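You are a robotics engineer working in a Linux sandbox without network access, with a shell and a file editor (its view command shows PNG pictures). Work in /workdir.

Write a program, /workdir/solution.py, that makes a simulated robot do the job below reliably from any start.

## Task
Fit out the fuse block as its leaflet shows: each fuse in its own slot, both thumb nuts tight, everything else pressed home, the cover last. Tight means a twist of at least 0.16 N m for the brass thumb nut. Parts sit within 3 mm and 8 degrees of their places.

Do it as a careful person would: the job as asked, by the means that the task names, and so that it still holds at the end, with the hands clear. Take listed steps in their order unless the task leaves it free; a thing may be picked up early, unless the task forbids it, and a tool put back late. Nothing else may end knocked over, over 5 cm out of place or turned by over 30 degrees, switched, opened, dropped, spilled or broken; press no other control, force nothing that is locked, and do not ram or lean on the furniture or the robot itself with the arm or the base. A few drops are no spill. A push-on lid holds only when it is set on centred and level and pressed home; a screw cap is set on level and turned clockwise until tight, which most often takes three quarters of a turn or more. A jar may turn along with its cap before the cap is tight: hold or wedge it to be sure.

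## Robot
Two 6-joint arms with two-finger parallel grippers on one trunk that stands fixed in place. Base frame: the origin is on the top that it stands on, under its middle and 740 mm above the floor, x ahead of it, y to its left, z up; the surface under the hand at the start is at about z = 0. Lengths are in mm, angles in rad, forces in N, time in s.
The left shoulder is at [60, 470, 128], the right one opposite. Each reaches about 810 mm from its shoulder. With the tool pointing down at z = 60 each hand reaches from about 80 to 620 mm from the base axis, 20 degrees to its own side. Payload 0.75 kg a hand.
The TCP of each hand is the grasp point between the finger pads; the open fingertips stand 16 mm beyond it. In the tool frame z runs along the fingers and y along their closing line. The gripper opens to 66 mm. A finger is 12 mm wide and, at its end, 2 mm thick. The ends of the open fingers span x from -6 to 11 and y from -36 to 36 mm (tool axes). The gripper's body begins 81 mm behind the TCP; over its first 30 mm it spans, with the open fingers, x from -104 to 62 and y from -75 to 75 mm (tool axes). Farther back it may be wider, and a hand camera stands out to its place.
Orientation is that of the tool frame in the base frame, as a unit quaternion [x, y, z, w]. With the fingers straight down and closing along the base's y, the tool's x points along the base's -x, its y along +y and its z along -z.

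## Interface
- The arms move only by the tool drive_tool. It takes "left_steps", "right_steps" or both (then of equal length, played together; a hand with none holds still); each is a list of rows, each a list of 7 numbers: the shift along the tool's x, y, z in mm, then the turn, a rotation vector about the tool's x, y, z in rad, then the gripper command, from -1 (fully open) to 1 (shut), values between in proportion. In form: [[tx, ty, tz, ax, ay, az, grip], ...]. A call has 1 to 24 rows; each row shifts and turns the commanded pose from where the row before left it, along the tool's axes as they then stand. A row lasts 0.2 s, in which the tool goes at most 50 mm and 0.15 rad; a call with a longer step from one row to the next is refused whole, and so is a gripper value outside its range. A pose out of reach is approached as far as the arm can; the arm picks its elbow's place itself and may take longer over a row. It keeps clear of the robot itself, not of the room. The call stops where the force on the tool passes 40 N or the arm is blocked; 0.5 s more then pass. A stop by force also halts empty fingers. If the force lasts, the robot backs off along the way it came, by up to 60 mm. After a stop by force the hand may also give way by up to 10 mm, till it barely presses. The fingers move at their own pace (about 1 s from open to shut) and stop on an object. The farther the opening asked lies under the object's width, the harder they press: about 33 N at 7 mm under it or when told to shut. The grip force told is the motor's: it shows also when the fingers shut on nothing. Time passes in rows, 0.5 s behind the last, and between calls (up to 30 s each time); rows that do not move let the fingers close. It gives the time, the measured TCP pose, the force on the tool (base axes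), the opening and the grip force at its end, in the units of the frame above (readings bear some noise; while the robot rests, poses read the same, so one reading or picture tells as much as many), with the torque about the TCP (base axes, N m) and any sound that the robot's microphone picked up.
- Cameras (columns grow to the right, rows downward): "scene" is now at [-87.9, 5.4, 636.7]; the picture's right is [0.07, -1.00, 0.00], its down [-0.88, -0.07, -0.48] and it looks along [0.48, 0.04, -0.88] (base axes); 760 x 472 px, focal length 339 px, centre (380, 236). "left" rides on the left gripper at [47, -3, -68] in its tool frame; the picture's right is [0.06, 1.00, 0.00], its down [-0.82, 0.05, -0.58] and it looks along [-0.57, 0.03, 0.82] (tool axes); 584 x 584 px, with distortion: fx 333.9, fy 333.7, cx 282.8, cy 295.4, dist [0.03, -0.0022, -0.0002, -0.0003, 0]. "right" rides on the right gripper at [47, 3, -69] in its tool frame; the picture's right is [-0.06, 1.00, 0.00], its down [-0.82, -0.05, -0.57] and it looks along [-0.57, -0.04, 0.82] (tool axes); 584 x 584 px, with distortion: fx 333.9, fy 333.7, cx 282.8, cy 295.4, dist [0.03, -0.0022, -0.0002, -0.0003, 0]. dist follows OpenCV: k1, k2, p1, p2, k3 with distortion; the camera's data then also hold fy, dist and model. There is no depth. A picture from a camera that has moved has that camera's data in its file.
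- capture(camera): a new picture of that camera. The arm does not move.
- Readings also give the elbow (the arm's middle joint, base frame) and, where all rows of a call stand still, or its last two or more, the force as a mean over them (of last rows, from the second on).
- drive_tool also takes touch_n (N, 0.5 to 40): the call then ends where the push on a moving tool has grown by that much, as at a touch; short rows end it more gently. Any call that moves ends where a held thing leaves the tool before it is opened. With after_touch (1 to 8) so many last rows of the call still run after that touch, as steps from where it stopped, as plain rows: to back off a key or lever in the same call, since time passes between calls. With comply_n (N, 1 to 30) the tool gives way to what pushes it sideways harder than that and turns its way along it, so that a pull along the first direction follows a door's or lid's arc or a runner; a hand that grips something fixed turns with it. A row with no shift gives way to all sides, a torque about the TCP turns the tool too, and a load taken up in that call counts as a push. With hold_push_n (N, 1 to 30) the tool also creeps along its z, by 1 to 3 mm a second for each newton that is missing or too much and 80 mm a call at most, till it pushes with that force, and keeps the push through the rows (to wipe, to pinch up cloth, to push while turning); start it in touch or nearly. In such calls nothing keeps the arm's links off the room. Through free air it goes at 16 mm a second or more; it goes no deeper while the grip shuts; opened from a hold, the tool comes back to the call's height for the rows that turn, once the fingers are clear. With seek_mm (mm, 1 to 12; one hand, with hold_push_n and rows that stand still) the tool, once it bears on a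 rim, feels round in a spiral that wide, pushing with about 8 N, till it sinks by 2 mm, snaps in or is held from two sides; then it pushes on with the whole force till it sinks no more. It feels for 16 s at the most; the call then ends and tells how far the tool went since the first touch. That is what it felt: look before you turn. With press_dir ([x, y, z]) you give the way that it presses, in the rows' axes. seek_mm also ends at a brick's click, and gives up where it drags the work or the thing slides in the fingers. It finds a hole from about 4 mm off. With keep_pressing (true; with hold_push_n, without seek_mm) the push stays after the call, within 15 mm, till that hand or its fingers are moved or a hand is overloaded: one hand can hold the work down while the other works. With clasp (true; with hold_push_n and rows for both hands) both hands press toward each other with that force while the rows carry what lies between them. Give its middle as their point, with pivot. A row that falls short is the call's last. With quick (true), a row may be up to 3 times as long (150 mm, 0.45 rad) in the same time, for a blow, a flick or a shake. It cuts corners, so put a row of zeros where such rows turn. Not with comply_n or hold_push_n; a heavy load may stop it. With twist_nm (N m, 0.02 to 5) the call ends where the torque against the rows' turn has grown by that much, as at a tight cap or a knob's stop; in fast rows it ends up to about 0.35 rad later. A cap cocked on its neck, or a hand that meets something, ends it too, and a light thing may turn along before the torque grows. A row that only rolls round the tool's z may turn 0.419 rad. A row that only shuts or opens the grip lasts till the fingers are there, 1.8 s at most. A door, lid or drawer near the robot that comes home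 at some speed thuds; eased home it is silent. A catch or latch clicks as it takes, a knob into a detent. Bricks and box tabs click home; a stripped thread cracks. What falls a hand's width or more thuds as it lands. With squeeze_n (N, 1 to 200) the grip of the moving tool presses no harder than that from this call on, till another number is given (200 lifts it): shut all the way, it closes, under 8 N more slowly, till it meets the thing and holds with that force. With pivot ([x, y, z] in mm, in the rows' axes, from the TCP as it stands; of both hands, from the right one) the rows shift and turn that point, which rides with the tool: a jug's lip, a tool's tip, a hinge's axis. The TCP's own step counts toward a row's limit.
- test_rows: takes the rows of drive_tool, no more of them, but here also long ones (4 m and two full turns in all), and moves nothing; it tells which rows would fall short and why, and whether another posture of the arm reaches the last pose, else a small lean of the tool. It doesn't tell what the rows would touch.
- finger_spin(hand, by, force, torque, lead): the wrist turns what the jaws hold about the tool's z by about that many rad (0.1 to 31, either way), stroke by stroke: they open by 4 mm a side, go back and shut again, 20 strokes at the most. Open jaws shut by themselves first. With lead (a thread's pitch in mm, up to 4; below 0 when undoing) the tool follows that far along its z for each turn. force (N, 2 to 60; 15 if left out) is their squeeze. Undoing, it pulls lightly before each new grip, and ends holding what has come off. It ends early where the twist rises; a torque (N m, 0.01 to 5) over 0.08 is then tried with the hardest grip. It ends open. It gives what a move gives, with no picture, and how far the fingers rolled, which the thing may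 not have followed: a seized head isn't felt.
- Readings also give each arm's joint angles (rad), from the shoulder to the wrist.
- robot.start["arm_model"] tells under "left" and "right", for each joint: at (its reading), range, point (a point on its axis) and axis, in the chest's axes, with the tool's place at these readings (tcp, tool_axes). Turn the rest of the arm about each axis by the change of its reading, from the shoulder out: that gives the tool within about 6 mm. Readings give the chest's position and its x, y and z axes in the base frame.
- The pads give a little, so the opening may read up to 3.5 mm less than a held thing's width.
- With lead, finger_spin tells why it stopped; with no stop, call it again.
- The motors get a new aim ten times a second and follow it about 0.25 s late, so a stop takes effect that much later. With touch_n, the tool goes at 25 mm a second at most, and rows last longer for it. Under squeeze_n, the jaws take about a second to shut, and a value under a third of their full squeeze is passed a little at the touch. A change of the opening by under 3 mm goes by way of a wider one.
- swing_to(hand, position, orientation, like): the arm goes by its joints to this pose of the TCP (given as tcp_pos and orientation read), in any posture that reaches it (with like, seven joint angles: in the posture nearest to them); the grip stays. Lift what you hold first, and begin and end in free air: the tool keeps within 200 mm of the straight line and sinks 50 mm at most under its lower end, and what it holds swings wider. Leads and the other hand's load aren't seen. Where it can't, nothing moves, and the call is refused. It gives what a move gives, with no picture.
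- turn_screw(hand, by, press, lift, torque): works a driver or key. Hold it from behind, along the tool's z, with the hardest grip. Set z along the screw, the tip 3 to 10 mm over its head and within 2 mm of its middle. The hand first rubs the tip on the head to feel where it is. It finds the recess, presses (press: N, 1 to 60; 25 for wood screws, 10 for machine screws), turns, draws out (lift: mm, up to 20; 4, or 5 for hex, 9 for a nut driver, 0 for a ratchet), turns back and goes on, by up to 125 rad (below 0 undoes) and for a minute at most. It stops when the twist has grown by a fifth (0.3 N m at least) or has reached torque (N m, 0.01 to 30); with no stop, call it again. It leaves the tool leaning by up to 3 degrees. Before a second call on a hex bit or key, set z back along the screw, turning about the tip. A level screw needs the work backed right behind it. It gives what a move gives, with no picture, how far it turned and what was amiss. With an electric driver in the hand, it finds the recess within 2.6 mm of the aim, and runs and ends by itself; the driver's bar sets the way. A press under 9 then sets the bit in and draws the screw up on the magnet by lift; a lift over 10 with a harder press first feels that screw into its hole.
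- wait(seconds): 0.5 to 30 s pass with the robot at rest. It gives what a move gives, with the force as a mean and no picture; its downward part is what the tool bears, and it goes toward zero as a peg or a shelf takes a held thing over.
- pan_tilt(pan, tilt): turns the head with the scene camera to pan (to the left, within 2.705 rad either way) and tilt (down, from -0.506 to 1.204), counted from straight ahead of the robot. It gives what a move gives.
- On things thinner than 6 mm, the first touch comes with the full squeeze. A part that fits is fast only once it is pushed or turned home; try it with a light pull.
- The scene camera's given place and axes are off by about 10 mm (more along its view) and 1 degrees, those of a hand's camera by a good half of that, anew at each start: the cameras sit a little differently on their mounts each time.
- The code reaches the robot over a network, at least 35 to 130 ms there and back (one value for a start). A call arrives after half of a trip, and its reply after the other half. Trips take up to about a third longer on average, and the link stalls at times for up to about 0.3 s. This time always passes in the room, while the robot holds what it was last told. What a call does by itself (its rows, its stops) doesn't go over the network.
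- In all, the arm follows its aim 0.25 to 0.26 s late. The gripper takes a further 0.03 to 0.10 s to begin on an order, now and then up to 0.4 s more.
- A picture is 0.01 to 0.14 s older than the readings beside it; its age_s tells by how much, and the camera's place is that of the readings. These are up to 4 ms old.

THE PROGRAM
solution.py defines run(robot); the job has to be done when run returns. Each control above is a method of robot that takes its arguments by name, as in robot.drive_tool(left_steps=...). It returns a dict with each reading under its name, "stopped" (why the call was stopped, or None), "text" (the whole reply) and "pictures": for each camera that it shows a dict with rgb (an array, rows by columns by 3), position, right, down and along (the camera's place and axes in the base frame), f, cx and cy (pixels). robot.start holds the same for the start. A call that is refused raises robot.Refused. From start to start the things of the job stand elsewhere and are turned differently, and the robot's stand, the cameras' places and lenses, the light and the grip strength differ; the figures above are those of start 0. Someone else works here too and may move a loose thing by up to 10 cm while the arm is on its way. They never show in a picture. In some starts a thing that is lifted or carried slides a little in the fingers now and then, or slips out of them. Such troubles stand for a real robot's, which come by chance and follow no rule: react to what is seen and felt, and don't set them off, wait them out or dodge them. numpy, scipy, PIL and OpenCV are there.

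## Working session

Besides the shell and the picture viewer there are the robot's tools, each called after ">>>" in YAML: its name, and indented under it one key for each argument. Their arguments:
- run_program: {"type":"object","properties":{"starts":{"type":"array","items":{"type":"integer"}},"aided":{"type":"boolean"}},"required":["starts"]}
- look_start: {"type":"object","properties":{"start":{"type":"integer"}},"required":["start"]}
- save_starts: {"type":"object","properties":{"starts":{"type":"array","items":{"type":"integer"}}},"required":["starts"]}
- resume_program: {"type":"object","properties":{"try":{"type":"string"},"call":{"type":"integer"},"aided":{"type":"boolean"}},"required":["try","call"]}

Start 0 reads:
clock: 0.0
left_tcp_pos: [324.9, 138.4, 237.1]
left_orientation: [0.003, 1.0, 0.008, -0.007]
left_contact_force: [-0.1, -0.3, -0.3]
left_torque: [0.01, 0.02, 0.01]
left_opening: 66.1
left_finger_force: 0.1
left_joint angles: [0.897, 0.244, 0.0, 1.22, 0.002, 1.7, 0.89]
left_elbow: [139.3, 367.7, 405.2]
right_tcp_pos: [329.7, -122.8, 236.8]
right_orientation: [-0.004, 1.0, -0.008, -0.006]
right_contact_force: [-0.5, -0.5, 0.7]
right_torque: [-0.01, 0.03, -0.01]
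right_opening: 65.9
right_finger_force: 0.1
right_joint angles: [0.909, 0.304, 0.0, 1.134, 0.0, 1.726, 0.901]
right_elbow: [149.0, -355.9, 398.3]
chest position: [0.1, -0.1, 128.0]
chest axes: [[1.0, -0.0002, 0.0], [0.0002, 1.0, 0.0], [0.0, 0.0, 1.0]]
head pan, tilt: [0.075, 1.072]
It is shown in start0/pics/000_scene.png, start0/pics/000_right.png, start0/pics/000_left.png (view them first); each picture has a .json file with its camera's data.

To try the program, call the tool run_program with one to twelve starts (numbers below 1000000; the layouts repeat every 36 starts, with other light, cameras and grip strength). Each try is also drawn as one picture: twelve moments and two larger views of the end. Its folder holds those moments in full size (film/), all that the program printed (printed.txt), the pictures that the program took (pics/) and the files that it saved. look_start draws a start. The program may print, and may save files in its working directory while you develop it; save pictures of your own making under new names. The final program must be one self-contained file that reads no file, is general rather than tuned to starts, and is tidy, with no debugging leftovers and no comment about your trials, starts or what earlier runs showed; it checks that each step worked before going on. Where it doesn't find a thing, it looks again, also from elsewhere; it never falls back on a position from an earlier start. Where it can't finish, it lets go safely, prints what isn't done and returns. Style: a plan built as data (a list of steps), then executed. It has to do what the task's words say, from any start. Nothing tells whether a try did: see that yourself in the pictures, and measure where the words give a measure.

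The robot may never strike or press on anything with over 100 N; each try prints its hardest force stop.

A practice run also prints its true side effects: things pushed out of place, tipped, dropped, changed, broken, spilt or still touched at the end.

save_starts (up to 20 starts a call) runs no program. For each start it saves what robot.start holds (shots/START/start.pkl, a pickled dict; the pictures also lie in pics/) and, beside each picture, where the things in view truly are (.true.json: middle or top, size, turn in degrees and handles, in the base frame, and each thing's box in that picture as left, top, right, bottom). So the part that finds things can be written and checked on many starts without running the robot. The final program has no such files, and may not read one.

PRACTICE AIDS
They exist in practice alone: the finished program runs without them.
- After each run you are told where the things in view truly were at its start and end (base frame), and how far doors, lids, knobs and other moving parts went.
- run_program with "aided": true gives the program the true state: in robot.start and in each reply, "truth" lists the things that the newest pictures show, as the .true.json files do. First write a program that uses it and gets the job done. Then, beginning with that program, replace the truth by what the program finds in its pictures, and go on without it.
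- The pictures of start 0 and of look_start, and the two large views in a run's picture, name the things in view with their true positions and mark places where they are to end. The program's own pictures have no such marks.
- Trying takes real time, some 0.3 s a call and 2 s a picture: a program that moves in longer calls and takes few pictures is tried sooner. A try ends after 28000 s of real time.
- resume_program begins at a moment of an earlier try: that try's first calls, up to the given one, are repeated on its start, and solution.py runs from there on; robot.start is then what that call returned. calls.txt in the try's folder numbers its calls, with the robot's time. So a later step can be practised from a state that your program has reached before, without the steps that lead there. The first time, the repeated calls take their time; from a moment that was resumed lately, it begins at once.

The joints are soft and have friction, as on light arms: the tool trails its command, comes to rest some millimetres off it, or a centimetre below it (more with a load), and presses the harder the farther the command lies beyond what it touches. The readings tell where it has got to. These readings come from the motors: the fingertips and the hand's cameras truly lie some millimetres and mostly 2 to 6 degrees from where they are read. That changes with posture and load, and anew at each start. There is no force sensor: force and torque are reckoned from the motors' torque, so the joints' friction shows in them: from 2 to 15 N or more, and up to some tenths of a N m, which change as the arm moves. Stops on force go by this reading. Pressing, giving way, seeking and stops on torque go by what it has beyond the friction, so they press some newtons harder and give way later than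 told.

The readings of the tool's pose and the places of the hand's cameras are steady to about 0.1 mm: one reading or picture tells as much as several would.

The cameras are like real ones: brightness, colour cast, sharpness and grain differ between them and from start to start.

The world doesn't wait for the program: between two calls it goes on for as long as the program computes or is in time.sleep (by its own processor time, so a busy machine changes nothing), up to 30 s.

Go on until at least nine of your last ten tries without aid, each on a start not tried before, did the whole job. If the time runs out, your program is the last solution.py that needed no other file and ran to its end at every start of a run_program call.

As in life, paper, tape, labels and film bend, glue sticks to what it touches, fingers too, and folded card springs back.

```bash
cd /workdir; ls -laR . | head -50; for f in start0/pics/*.json; do echo $f; cat $f; echo; done; nproc; free -g; python3 -c "import cv2, scipy, numpy; print(cv2.__version__, scipy.__version__, numpy.__version__)"; pip list 2>/dev/null
```

```text
.:
total 16
drwxr-xr-x  4 agent agent 4096 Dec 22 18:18 .
drwxr-xr-x 22 root  root  4096 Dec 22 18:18 ..
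drwxr-xr-x  2 agent agent 4096 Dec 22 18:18 pics
drwxr-xr-x  3 agent agent 4096 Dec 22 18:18 start0

./pics:
total 8
drwxr-xr-x 2 agent agent 4096 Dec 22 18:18 .
drwxr-xr-x 4 agent agent 4096 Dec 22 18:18 ..

./start0:
total 12
drwxr-xr-x 3 agent agent 4096 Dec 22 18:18 .
drwxr-xr-x 4 agent agent 4096 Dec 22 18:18 ..
drwxr-xr-x 2 agent agent 4096 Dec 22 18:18 pics

./start0/pics:
total 1232
drwxr-xr-x 2 agent agent   4096 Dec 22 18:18 .
drwxr-xr-x 3 agent agent   4096 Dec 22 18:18 ..
-rw-r--r-- 1 agent agent    272 Jan  1  1970 000_left.json
-rw-r--r-- 1 agent agent 377671 Jan  1  1970 000_left.png
-rw-r--r-- 1 agent agent    275 Jan  1  1970 000_right.json
-rw-r--r-- 1 agent agent 370355 Jan  1  1970 000_right.png
-rw-r--r-- 1 agent agent    191 Jan  1  1970 000_scene.json
-rw-r--r-- 1 agent agent 486261 Jan  1  1970 000_scene.png
start0/pics/000_left.json
{"position": [279.2, 133.3, 306.6], "right": [-0.0551, 0.9983, 0.0175], "down": [0.8232, 0.0355, 0.5665], "along": [0.565, 0.0456, -0.8238], "f": 333.9, "cx": 282.8, "cy": 295.4, "fy": 333.7, "dist": [0.03, -0.0022, -0.0002, -0.0003, 0], "model": "radial", "age_s": 0.046}
start0/pics/000_right.json
{"position": [283.9, -119.7, 305.5], "right": [0.0505, 0.9986, -0.0163], "down": [0.8231, -0.0325, 0.567], "along": [0.5657, -0.0421, -0.8236], "f": 333.9, "cx": 282.8, "cy": 295.4, "fy": 333.7, "dist": [0.03, -0.0022, -0.0002, -0.0003, 0], "model": "radial", "age_s": 0.041}
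start0/pics/000_scene.json
{"position": [-87.9, 5.4, 636.7], "right": [0.0741, -0.9973, 0.0], "down": [-0.8756, -0.065, -0.4787], "along": [0.4773, 0.0355, -0.878], "f": 339.2, "cx": 380.0, "cy": 236.0, "age_s": 0.044}
2
               total        used        free      shared  buff/cache   available
Mem:               3           0           3           0           0           3
Swap:              0           0           0
4.12.0 1.16.1 2.3.5
```

View /workdir/start0/pics/000_scene.png

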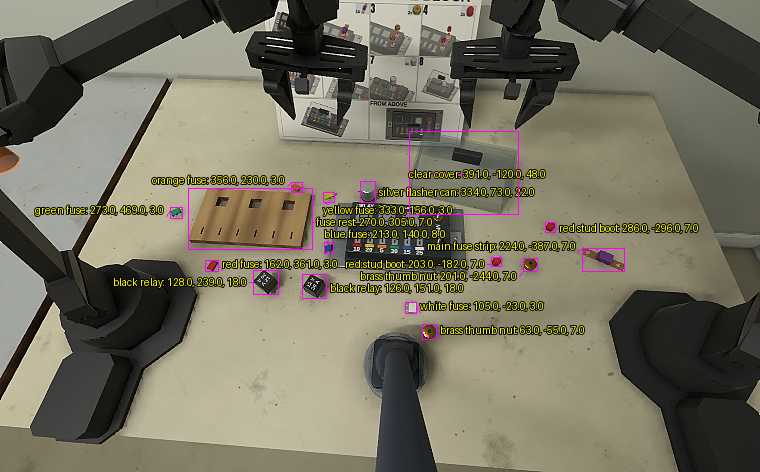

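View /workdir/start0/pics/000_right.png

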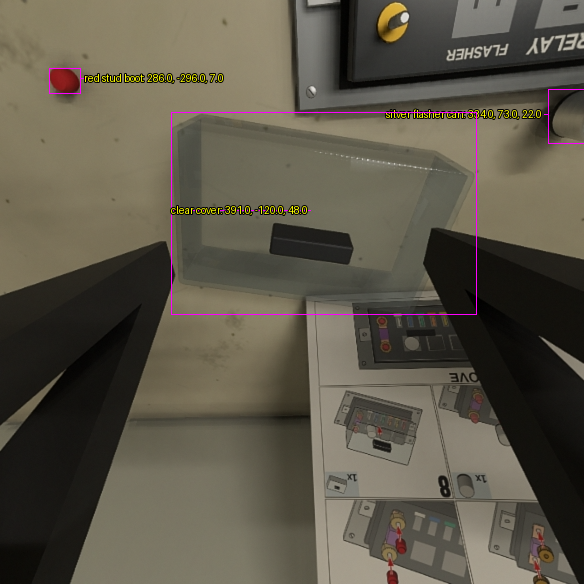

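View /workdir/start0/pics/000_left.png

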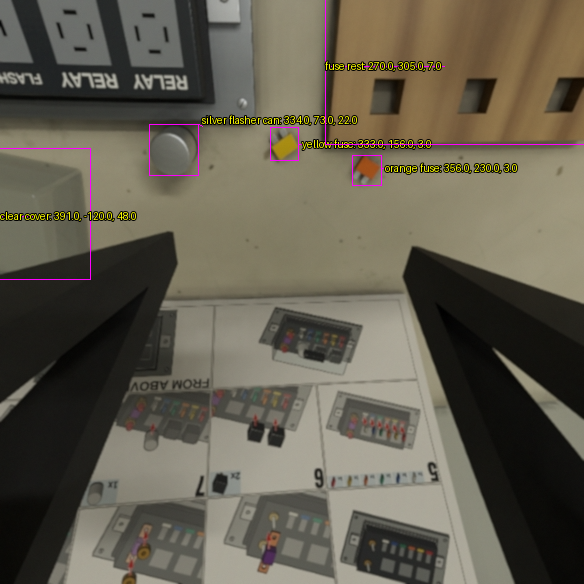

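>>> save_starts:
  starts: [0,1,2,3,4,5,6,7,8,9,10,11,12,13,14,15,16,17,18,19]

```text
shots/0: start.pkl, pics/000_scene.true.json, pics/000_right.true.json, pics/000_left.true.json
shots/1: start.pkl, pics/000_scene.true.json, pics/000_right.true.json, pics/000_left.true.json
shots/2: start.pkl, pics/000_scene.true.json, pics/000_right.true.json, pics/000_left.true.json
shots/3: start.pkl, pics/000_scene.true.json, pics/000_right.true.json, pics/000_left.true.json
shots/4: start.pkl, pics/000_scene.true.json, pics/000_right.true.json, pics/000_left.true.json
shots/5: start.pkl, pics/000_scene.true.json, pics/000_right.true.json, pics/000_left.true.json
shots/6: start.pkl, pics/000_scene.true.json, pics/000_right.true.json, pics/000_left.true.json
shots/7: start.pkl, pics/000_scene.true.json, pics/000_right.true.json, pics/000_left.true.json
shots/8: start.pkl, pics/000_scene.true.json, pics/000_right.true.json, pics/000_left.true.json
shots/9: start.pkl, pics/000_scene.true.json, pics/000_right.true.json, pics/000_left.true.json
shots/10: start.pkl, pics/000_scene.true.json, pics/000_right.true.json, pics/000_left.true.json
shots/11: start.pkl, pics/000_scene.true.json, pics/000_right.true.json, pics/000_left.true.json
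shots/12: start.pkl, pics/000_scene.true.json, pics/000_right.true.json, pics/000_left.true.json
shots/13: start.pkl, pics/000_scene.true.json, pics/000_right.true.json, pics/000_left.true.json
shots/14: start.pkl, pics/000_scene.true.json, pics/000_right.true.json, pics/000_left.true.json
shots/15: start.pkl, pics/000_scene.true.json, pics/000_right.true.json, pics/000_left.true.json
shots/16: start.pkl, pics/000_scene.true.json, pics/000_right.true.json, pics/000_left.true.json
shots/17: start.pkl, pics/000_scene.true.json, pics/000_right.true.json, pics/000_left.true.json
shots/18: start.pkl, pics/000_scene.true.json, pics/000_right.true.json, pics/000_left.true.json
shots/19: start.pkl, pics/000_scene.true.json, pics/000_right.true.json, pics/000_left.true.json
```

>>> look_start:
  start: 1

```text
clock: 0.0
left_tcp_pos: [336.3, 107.2, 236.5]
left_orientation: [0.003, 1.0, 0.008, -0.007]
left_contact_force: [0.4, -0.5, -0.6]
left_torque: [0.0, 0.0, 0.03]
left_opening: 66.2
left_finger_force: 0.0
left_joint angles: [0.92, 0.372, 0.0, 1.031, 0.002, 1.759, 0.913]
left_elbow: [159.9, 339.2, 387.2]
right_tcp_pos: [392.3, -268.0, 237.7]
right_orientation: [-0.001, 1.0, -0.005, -0.009]
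right_contact_force: [0.2, 0.1, -0.1]
right_torque: [-0.02, 0.03, 0.01]
right_opening: 66.0
right_finger_force: 0.2
right_joint angles: [0.546, 0.115, 0.0, 1.395, 0.002, 1.651, 0.543]
right_elbow: [141.0, -419.9, 418.6]
chest position: [-0.1, -0.0, 128.0]
chest axes: [[1.0, 0.0, 0.0], [0.0, 1.0, 0.0], [0.0, 0.0, 1.0]]
pictures: runs/002_start1/pics/000_scene.png, runs/002_start1/pics/000_right.png, runs/002_start1/pics/000_left.png
```

>>> save_starts:
  starts: [20,21,22,23,24,25,26,27,28,29,30,31,32,33,34,35]

```text
shots/20: start.pkl, pics/000_scene.true.json, pics/000_right.true.json, pics/000_left.true.json
shots/21: start.pkl, pics/000_scene.true.json, pics/000_right.true.json, pics/000_left.true.json
shots/22: start.pkl, pics/000_scene.true.json, pics/000_right.true.json, pics/000_left.true.json
shots/23: start.pkl, pics/000_scene.true.json, pics/000_right.true.json, pics/000_left.true.json
shots/24: start.pkl, pics/000_scene.true.json, pics/000_right.true.json, pics/000_left.true.json
shots/25: start.pkl, pics/000_scene.true.json, pics/000_right.true.json, pics/000_left.true.json
shots/26: start.pkl, pics/000_scene.true.json, pics/000_right.true.json, pics/000_left.true.json
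shots/27: start.pkl, pics/000_scene.true.json, pics/000_right.true.json, pics/000_left.true.json
shots/28: start.pkl, pics/000_scene.true.json, pics/000_right.true.json, pics/000_left.true.json
shots/29: start.pkl, pics/000_scene.true.json, pics/000_right.true.json, pics/000_left.true.json
shots/30: start.pkl, pics/000_scene.true.json, pics/000_right.true.json, pics/000_left.true.json
shots/31: start.pkl, pics/000_scene.true.json, pics/000_right.true.json, pics/000_left.true.json
shots/32: start.pkl, pics/000_scene.true.json, pics/000_right.true.json, pics/000_left.true.json
shots/33: start.pkl, pics/000_scene.true.json, pics/000_right.true.json, pics/000_left.true.json
shots/34: start.pkl, pics/000_scene.true.json, pics/000_right.true.json, pics/000_left.true.json
shots/35: start.pkl, pics/000_scene.true.json, pics/000_right.true.json, pics/000_left.true.json
```

```bash
cd /workdir; ls -R shots/0; python3 -c "
import json
d=json.load(open('shots/0/pics/000_scene.true.json'))
print(type(d))
for x in (d if isinstance(d,list) else d.items()): print(x)
import pickle
s=pickle.load(open('shots/0/start.pkl','rb'))
for k,v in s.items():
    if k=='pictures':
        for c,p in v.items(): print(c,{a:(b if a!='rgb' else b.shape) for a,b in p.items()})
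    else: print(k,repr(v))
"
```

```text
shots/0:
pics
start.pkl

shots/0/pics:
000_left.json
000_left.png
000_left.true.json
000_right.json
000_right.png
000_right.true.json
000_scene.json
000_scene.png
000_scene.true.json
<class 'dict'>
('time_s', 0.0)
('things', [{'name': 'main fuse strip', 'centre': [224.0, -387.0, 7.0], 'size': [18.0, 76.0, 14.0], 'yaw': 156.0, 'tilt': 0, 'foot_top_z': [0.0, 14.0], 'box': [582, 248, 624, 271]}, {'name': 'orange fuse', 'centre': [356.0, 230.0, 3.0], 'size': [6.0, 19.0, 20.0], 'yaw': 151.0, 'tilt': 90, 'foot_top_z': [0.0, 6.0], 'box': [291, 182, 302, 192]}, {'name': 'red fuse', 'centre': [162.0, 361.0, 3.0], 'size': [6.0, 19.0, 20.0], 'yaw': -107.0, 'tilt': 90, 'foot_top_z': [0.0, 6.0], 'box': [205, 260, 218, 271]}, {'name': 'blue fuse', 'centre': [213.0, 140.0, 8.0], 'size': [6.0, 19.0, 20.0], 'yaw': -90.0, 'tilt': 90, 'foot_top_z': [0.0, 16.0], 'box': [324, 242, 333, 253]}, {'name': 'yellow fuse', 'centre': [333.0, 156.0, 3.0], 'size': [6.0, 19.0, 20.0], 'yaw': 33.0, 'tilt': 90, 'foot_top_z': [0.0, 6.0], 'box': [323, 192, 334, 202]}, {'name': 'white fuse', 'centre': [105.0, -23.0, 3.0], 'size': [6.0, 19.0, 20.0], 'yaw': -91.0, 'tilt': 90, 'foot_top_z': [0.0, 6.0], 'box': [405, 302, 416, 313]}, {'name': 'green fuse', 'centre': [273.0, 469.0, 3.0], 'size': [6.0, 19.0, 20.0], 'yaw': 39.0, 'tilt': 90, 'foot_top_z': [0.0, 6.0], 'box': [170, 207, 182, 218]}, {'name': 'black relay', 'centre': [128.0, 239.0, 18.0], 'size': [28.0, 28.0, 36.0], 'yaw': 149.0, 'tilt': 0, 'foot_top_z': [0.0, 37.0], 'box': [253, 270, 278, 294]}, {'name': 'black relay', 'centre': [126.0, 151.0, 18.0], 'size': [28.0, 28.0, 36.0], 'yaw': -24.0, 'tilt': 0, 'foot_top_z': [0.0, 37.0], 'box': [302, 274, 326, 298]}, {'name': 'silver flasher can', 'centre': [334.0, 73.0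, 22.0], 'size': [30.0, 30.0, 45.0], 'yaw': 156.0, 'tilt': 0, 'foot_top_z': [0.0, 45.0], 'box': [360, 181, 375, 202]}, {'name': 'brass thumb nut', 'centre': [63.0, -55.0, 7.0], 'size': [24.0, 24.0, 13.0], 'yaw': 157.0, 'tilt': 0, 'foot_top_z': [0.0, 13.0], 'box': [422, 324, 436, 339]}, {'name': 'red stud boot', 'centre': [286.0, -296.0, 7.0], 'size': [15.0, 15.0, 15.0], 'yaw': 138.0, 'tilt': 0, 'foot_top_z': [0.0, 15.0], 'box': [545, 222, 555, 232]}, {'name': 'brass thumb nut', 'centre': [201.0, -244.0, 7.0], 'size': [24.0, 24.0, 13.0], 'yaw': -157.0, 'tilt': 0, 'foot_top_z': [0.0, 13.0], 'box': [523, 258, 537, 271]}, {'name': 'red stud boot', 'centre': [203.0, -182.0, 7.0], 'size': [15.0, 15.0, 15.0], 'yaw': -49.0, 'tilt': 0, 'foot_top_z': [0.0, 15.0], 'box': [491, 257, 501, 266]}, {'name': 'clear cover', 'centre': [391.0, -120.0, 48.0], 'size': [197.0, 117.0, 95.0], 'yaw': 78.0, 'tilt': 0, 'foot_top_z': [0.0, 95.0], 'box': [409, 131, 518, 214]}, {'name': 'fuse rest', 'centre': [270.0, 305.0, 7.0], 'size': [224.0, 124.0, 14.0], 'yaw': -90.0, 'tilt': 0, 'foot_top_z': [0.0, 14.0], 'box': [188, 188, 312, 249]}])
stopped None
text 'clock: 0.0\nleft_tcp_pos: [324.9, 138.4, 237.1]\nleft_orientation: [0.003, 1.0, 0.008, -0.007]\nleft_contact_force: [-0.1, -0.3, -0.3]\nleft_torque: [0.01, 0.02, 0.01]\nleft_opening: 66.1\nleft_finger_force: 0.1\nleft_joint angles: [0.897, 0.244, 0.0, 1.22, 0.002, 1.7, 0.89]\nleft_elbow: [139.3, 367.7, 405.2]\nright_tcp_pos: [329.7, -122.8, 236.8]\nright_orientation: [-0.004, 1.0, -0.008, -0.006]\nright_contact_force: [-0.5, -0.5, 0.7]\nright_torque: [-0.01, 0.03, -0.01]\nright_opening: 65.9\nright_finger_force: 0.1\nright_joint angles: [0.909, 0.304, 0.0, 1.134, 0.0, 1.726, 0.901]\nright_elbow: [149.0, -355.9, 398.3]\nchest position: [0.1, -0.1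, 128.0]\nchest axes: [[1.0, -0.0002, 0.0], [0.0002, 1.0, 0.0], [0.0, 0.0, 1.0]]\nhead pan, tilt: [0.075, 1.072]'
clock 0.0
left_tcp_pos [324.9, 138.4, 237.1]
left_orientation [0.003, 1.0, 0.008, -0.007]
left_contact_force [-0.1, -0.3, -0.3]
left_torque [0.01, 0.02, 0.01]
left_opening 66.1
left_finger_force 0.1
left_joint angles [0.897, 0.244, 0.0, 1.22, 0.002, 1.7, 0.89]
left_elbow [139.3, 367.7, 405.2]
right_tcp_pos [329.7, -122.8, 236.8]
right_orientation [-0.004, 1.0, -0.008, -0.006]
right_contact_force [-0.5, -0.5, 0.7]
right_torque [-0.01, 0.03, -0.01]
right_opening 65.9
right_finger_force 0.1
right_joint angles [0.909, 0.304, 0.0, 1.134, 0.0, 1.726, 0.901]
right_elbow [149.0, -355.9, 398.3]
chest position [0.1, -0.1, 128.0]
chest axes [[1.0, -0.0002, 0.0], [0.0002, 1.0, 0.0], [0.0, 0.0, 1.0]]
head pan, tilt [0.075, 1.072]
scene {'position': array([-87.9,   5.4, 636.7]), 'right': array([ 0.0741, -0.9973,  0.    ]), 'down': array([-0.8756, -0.065 , -0.4787]), 'along': array([ 0.4773,  0.0355, -0.878 ]), 'f': 339.2, 'cx': 380.0, 'cy': 236.0, 'age_s': 0.044, 'rgb': (472, 760, 3)}
right {'position': array([ 283.9, -119.7,  305.5]), 'right': array([ 0.0505,  0.9986, -0.0163]), 'down': array([ 0.8231, -0.0325,  0.567 ]), 'along': array([ 0.5657, -0.0421, -0.8236]), 'f': 333.9, 'cx': 282.8, 'cy': 295.4, 'fy': 333.7, 'dist': array([ 0.03  , -0.0022, -0.0002, -0.0003,  0.    ]), 'model': 'radial', 'age_s': 0.041, 'rgb': (584, 584, 3)}
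left {'position': array([279.2, 133.3, 306.6]), 'right': array([-0.0551,  0.9983,  0.0175]), 'down': array([0.8232, 0.0355, 0.5665]), 'along': array([ 0.565 ,  0.0456, -0.8238]), 'f': 333.9, 'cx': 282.8, 'cy': 295.4, 'fy': 333.7, 'dist': array([ 0.03  , -0.0022, -0.0002, -0.0003,  0.    ]), 'model': 'radial', 'age_s': 0.046, 'rgb': (584, 584, 3)}
arm_model {'left': {'at': [0.8971, 0.244, 0.0, 1.21981, 0.00105, 1.69908, 0.89082], 'range': [[-3.05433, 3.05433], [-1.81514, 1.22173], [0.0, 0.0], [0.03491, 3.10669], [-3.05433, 3.05433], [-1.8326, 2.19911], [-3.05433, 3.05433]], 'point': [[60.0, 470.0, -48.0], [60.0, 470.0, 0.0], [60.0, 470.0, 0.0], [141.3, 368.2, 276.8], [265.3, 212.8, 298.1], [327.4, 135.1, 308.8], [325.9, 136.8, 204.1]], 'axis': [[0.0, 0.0, -1.0], [0.7815, 0.6239, 0.0], [0.0, 0.0, 0.0], [0.7815, 0.6239, 0.0], [-0.6204, 0.777, -0.1068], [0.7815, 0.6238, -0.0011], [0.0141, -0.016, 0.9998]], 'slides': [False, False, False, False, False, False, False], 'tcp': [324.6, 138.3, 109.1], 'tool_axes': [[-0.9999, 0.0054, 0.0134], [0.0056, 0.9999, 0.0159], [-0.0133, 0.016, -0.9998]]}, 'right': {'at': [0.91019, 0.30369, 0.0, 1.13394, 0.0007, 1.72543, 0.90076], 'range': [[-3.05433, 3.05433], [-1.81514, 1.22173], [0.0, 0.0], [0.03491, 3.10669], [-3.05433, 3.05433], [-1.8326, 2.19911], [-3.05433, 3.05433]], 'point': [[60.0, -470.0, -48.0], [60.0, -470.0, 0.0], [60.0, -470.0, 0.0], [149.9, -354.3, 268.5], [271.6, -197.8, 295.0], [332.4, -119.5, 308.3], [331.0, -121.3, 203.6]], 'axis': [[0.0, 0.0, 1.0], [-0.7896, 0.6137, 0.0], [0.0, 0.0, 0.0], [-0.7896, 0.6137, 0.0], [0.6082, 0.7826, 0.1327], [-0.7896, 0.6136, 0.0006], [-0.0136, -0.0166, -0.9998]], 'slides': [False, False, False, False, False, False, False], 'tcp': [329.7, -122.8, 108.6], 'tool_axes': [[-0.9999, -0.0085, 0.013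], [-0.0087, 0.9998, -0.0164], [-0.0128, -0.0166, -0.9998]]}}
```

View /workdir/runs/002_start1/pics/000_scene.png

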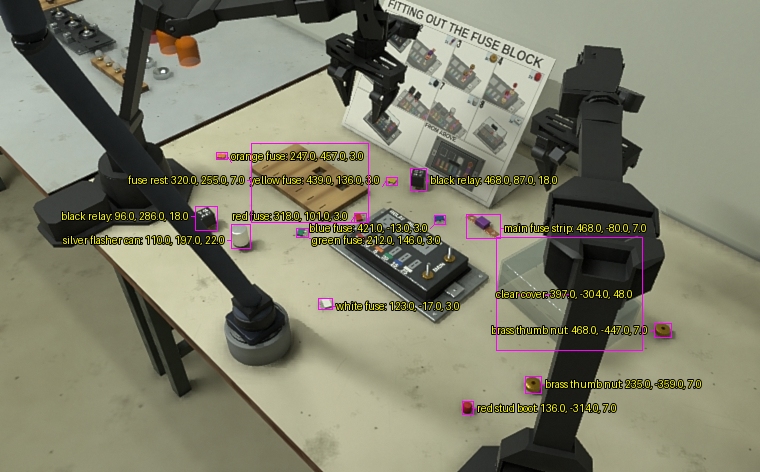

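```bash
cd /workdir; python3 -c "
import json,pickle,numpy as np
np.set_printoptions(precision=2,suppress=True)
for i in range(36):
    s=pickle.load(open(f'shots/{i}/start.pkl','rb'))
    p=s['pictures']['scene']
    print(i,p['position'],p['along'],p['f'],p['rgb'].shape,s.get('head pan, tilt'),s['left_tcp_pos'],s['right_tcp_pos'], s['pictures']['left']['f'], s['pictures']['left']['rgb'].shape, s['pictures']['left'].get('dist'))
"
mkdir -p view; python3 -c "
from PIL import Image
for k in range(4):
    W=Image.new('RGB',(760*3,472*3))
    for j in range(9):
        i=k*9+j
        im=Image.open(f'/workdir/shots/{i}/pics/000_scene.png').resize((760,472))
        W.paste(im,(760*(j%3),472*(j//3)))
    W.save(f'/workdir/view/m{k}.png')
"
```

```text
0 [-87.9   5.4 636.7] [ 0.48  0.04 -0.88] 339.2 (472, 760, 3) [0.075, 1.072] [324.9, 138.4, 237.1] [329.7, -122.8, 236.8] 333.9 (584, 584, 3) [ 0.03 -0.   -0.   -0.    0.  ]
1 [-321.7 -601.4  834.7] [ 0.5   0.52 -0.69] 648.4 (472, 760, 3) None [336.3, 107.2, 236.5] [392.3, -268.0, 237.7] 333.9 (584, 584, 3) [ 0.03 -0.   -0.   -0.    0.  ]
2 [-126.8 -264.  1107.9] [ 0.37  0.18 -0.91] 648.4 (472, 760, 3) None [313.2, 164.2, 266.2] [340.5, -86.5, 235.7] 333.9 (584, 584, 3) [ 0.03 -0.   -0.   -0.    0.  ]
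3 [-526.3 -589.3  707.6] [ 0.59  0.59 -0.55] 648.4 (472, 760, 3) None [315.2, 458.3, 285.8] [394.8, -469.3, 202.2] 333.9 (584, 584, 3) [ 0.03 -0.   -0.   -0.    0.  ]
4 [-43.9 448.2 944.9] [ 0.34 -0.44 -0.83] 573.4 (472, 760, 3) None [339.5, 96.5, 236.1] [320.6, -145.8, 237.1] 333.9 (584, 584, 3) [ 0.03 -0.   -0.   -0.    0.  ]
5 [-500.8  589.1  540.9] [ 0.75 -0.53 -0.39] 648.4 (472, 760, 3) None [278.9, 76.4, 278.2] [316.0, -157.9, 262.2] 333.9 (584, 584, 3) [ 0.03 -0.   -0.   -0.    0.  ]
6 [  -6.7  203.5 1112.8] [ 0.22 -0.24 -0.94] 645.2 (472, 760, 3) None [282.4, 60.4, 270.4] [351.7, -224.5, 237.7] 333.9 (584, 584, 3) [ 0.03 -0.   -0.   -0.    0.  ]
7 [   4.8 -354.8 1130.8] [ 0.22  0.3  -0.93] 648.4 (472, 760, 3) None [323.8, 141.9, 236.3] [311.8, -164.6, 237.4] 333.9 (584, 584, 3) [ 0.03 -0.   -0.   -0.    0.  ]
8 [-564.6  596.   694.5] [ 0.68 -0.53 -0.51] 610.0 (472, 760, 3) None [394.5, 471.5, 202.2] [302.2, -423.2, 363.1] 333.9 (584, 584, 3) [ 0.03 -0.   -0.   -0.    0.  ]
9 [-367.5 -694.   427. ] [ 0.64  0.72 -0.28] 584.8 (472, 760, 3) None [308.6, 172.8, 270.6] [344.6, -70.1, 235.7] 333.9 (584, 584, 3) [ 0.03 -0.   -0.   -0.    0.  ]
10 [  -0.5   28.6 1140.1] [ 0.23 -0.02 -0.97] 645.8 (472, 760, 3) None [342.7, 85.1, 257.3] [318.8, -150.3, 237.1] 333.9 (584, 584, 3) [ 0.03 -0.   -0.   -0.    0.  ]
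11 [-401.3  791.1  433.4] [ 0.63 -0.71 -0.31] 648.4 (472, 760, 3) None [314.4, 161.8, 237.1] [315.6, -158.1, 270.8] 333.9 (584, 584, 3) [ 0.03 -0.   -0.   -0.    0.  ]
12 [-62.5 956.8 495. ] [ 0.31 -0.86 -0.4 ] 632.2 (472, 760, 3) None [309.8, 170.1, 237.2] [278.7, -70.4, 272.3] 333.9 (584, 584, 3) [ 0.03 -0.   -0.   -0.    0.  ]
13 [-397.   843.6  999. ] [ 0.44 -0.61 -0.66] 648.4 (472, 760, 3) None [319.5, 151.5, 280.6] [341.0, -87.1, 236.0] 333.9 (584, 584, 3) [ 0.03 -0.   -0.   -0.    0.  ]
14 [-385.3 -550.4  676.7] [ 0.68  0.47 -0.56] 648.4 (472, 760, 3) None [350.2, 229.1, 238.0] [346.3, -60.7, 235.5] 333.9 (584, 584, 3) [ 0.03 -0.   -0.   -0.    0.  ]
15 [-164.5  619.6  868.4] [ 0.4  -0.54 -0.74] 646.9 (472, 760, 3) None [321.8, 145.4, 274.8] [337.2, -99.4, 236.2] 333.9 (584, 584, 3) [ 0.03 -0.   -0.   -0.    0.  ]
16 [-372.   520.2  471.7] [ 0.68 -0.64 -0.35] 648.4 (472, 760, 3) None [281.0, 67.1, 284.5] [343.2, -238.1, 238.4] 333.9 (584, 584, 3) [ 0.03 -0.   -0.   -0.    0.  ]
17 [  30.6  262.6 1114.3] [ 0.28 -0.23 -0.93] 631.1 (472, 760, 3) None [332.6, 118.7, 236.2] [269.0, -103.0, 282.2] 333.9 (584, 584, 3) [ 0.03 -0.   -0.   -0.    0.  ]
18 [-160.2 -601.5  725.4] [ 0.49  0.57 -0.66] 598.5 (472, 760, 3) None [312.7, 165.4, 237.2] [319.2, -149.7, 237.1] 333.9 (584, 584, 3) [ 0.03 -0.   -0.   -0.    0.  ]
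19 [-206.2  893.1  560.3] [ 0.36 -0.82 -0.44] 648.4 (472, 760, 3) None [338.5, 101.4, 236.2] [314.9, -159.4, 262.7] 333.9 (584, 584, 3) [ 0.03 -0.   -0.   -0.    0.  ]
20 [-281.7  652.1  740.4] [ 0.55 -0.55 -0.63] 648.4 (472, 760, 3) None [426.8, 357.3, 237.3] [286.2, -27.0, 235.0] 333.9 (584, 584, 3) [ 0.03 -0.   -0.   -0.    0.  ]
21 [ -72.7  154.6 1114.8] [ 0.27 -0.04 -0.96] 634.3 (472, 760, 3) None [306.9, 175.3, 237.2] [280.7, -60.1, 264.7] 333.9 (584, 584, 3) [ 0.03 -0.   -0.   -0.    0.  ]
22 [-11.1 985.2 471.5] [ 0.27 -0.89 -0.37] 630.0 (472, 760, 3) None [293.0, 199.9, 275.9] [286.8, -18.3, 235.8] 333.9 (584, 584, 3) [ 0.03 -0.   -0.   -0.    0.  ]
23 [-54.2 936.  714.1] [ 0.25 -0.76 -0.59] 634.3 (472, 760, 3) None [328.7, 128.3, 236.7] [330.0, -122.2, 236.8] 333.9 (584, 584, 3) [ 0.03 -0.   -0.   -0.    0.  ]
24 [-363.2 -705.   703.5] [ 0.64  0.54 -0.55] 648.4 (472, 760, 3) None [319.3, 152.4, 260.3] [335.0, -107.4, 236.5] 333.9 (584, 584, 3) [ 0.03 -0.   -0.   -0.    0.  ]
25 [-282.   588.1  818.8] [ 0.59 -0.52 -0.62] 648.4 (472, 760, 3) None [397.1, 471.6, 302.7] [276.7, -221.5, 309.1] 333.9 (584, 584, 3) [ 0.03 -0.   -0.   -0.    0.  ]
26 [   7.5 -919.6  518.8] [ 0.38  0.84 -0.39] 611.9 (472, 760, 3) None [355.6, 219.7, 237.2] [331.9, -117.8, 236.7] 333.9 (584, 584, 3) [ 0.03 -0.   -0.   -0.    0.  ]
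27 [ -49.9   51.  1044.2] [ 0.37 -0.02 -0.93] 648.4 (472, 760, 3) None [302.8, 184.2, 275.7] [320.1, -149.3, 274.0] 333.9 (584, 584, 3) [ 0.03 -0.   -0.   -0.    0.  ]
28 [-437.4 -526.9  553.4] [ 0.68  0.58 -0.46] 621.5 (472, 760, 3) None [341.7, 86.1, 235.7] [323.4, -140.2, 277.4] 333.9 (584, 584, 3) [ 0.03 -0.   -0.   -0.    0.  ]
29 [-238.8 -474.5 1000.5] [ 0.44  0.41 -0.8 ] 605.2 (472, 760, 3) None [333.7, 115.5, 269.6] [287.7, -205.8, 304.4] 333.9 (584, 584, 3) [ 0.03 -0.   -0.   -0.    0.  ]
30 [ 84.4 883.3 507.3] [ 0.19 -0.9  -0.4 ] 648.4 (472, 760, 3) None [347.3, 58.2, 234.8] [351.3, -225.4, 237.5] 333.9 (584, 584, 3) [ 0.03 -0.   -0.   -0.    0.  ]
31 [ 100.6  -94.1 1079.3] [ 0.18  0.01 -0.98] 646.3 (472, 760, 3) None [267.9, 109.9, 289.6] [335.1, -107.5, 236.3] 333.9 (584, 584, 3) [ 0.03 -0.   -0.   -0.    0.  ]
32 [ -18.  -965.8  536.3] [ 0.42  0.81 -0.42] 648.4 (472, 760, 3) None [343.8, 78.2, 235.3] [341.3, -241.6, 268.9] 333.9 (584, 584, 3) [ 0.03 -0.   -0.   -0.    0.  ]
33 [  66.4   86.7 1126.2] [ 0.24 -0.04 -0.97] 648.4 (472, 760, 3) None [307.4, 175.3, 237.1] [343.2, -75.4, 235.5] 333.9 (584, 584, 3) [ 0.03 -0.   -0.   -0.    0.  ]
34 [-201.9 -691.   511.3] [ 0.5   0.75 -0.44] 597.3 (472, 760, 3) None [300.1, 470.0, 323.6] [288.1, -303.8, 333.8] 333.9 (584, 584, 3) [ 0.03 -0.   -0.   -0.    0.  ]
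35 [-131.5 -379.5  959.4] [ 0.43  0.4  -0.81] 609.8 (472, 760, 3) None [395.2, 468.5, 229.7] [339.2, -243.8, 237.7] 333.9 (584, 584, 3) [ 0.03 -0.   -0.   -0.    0.  ]
```

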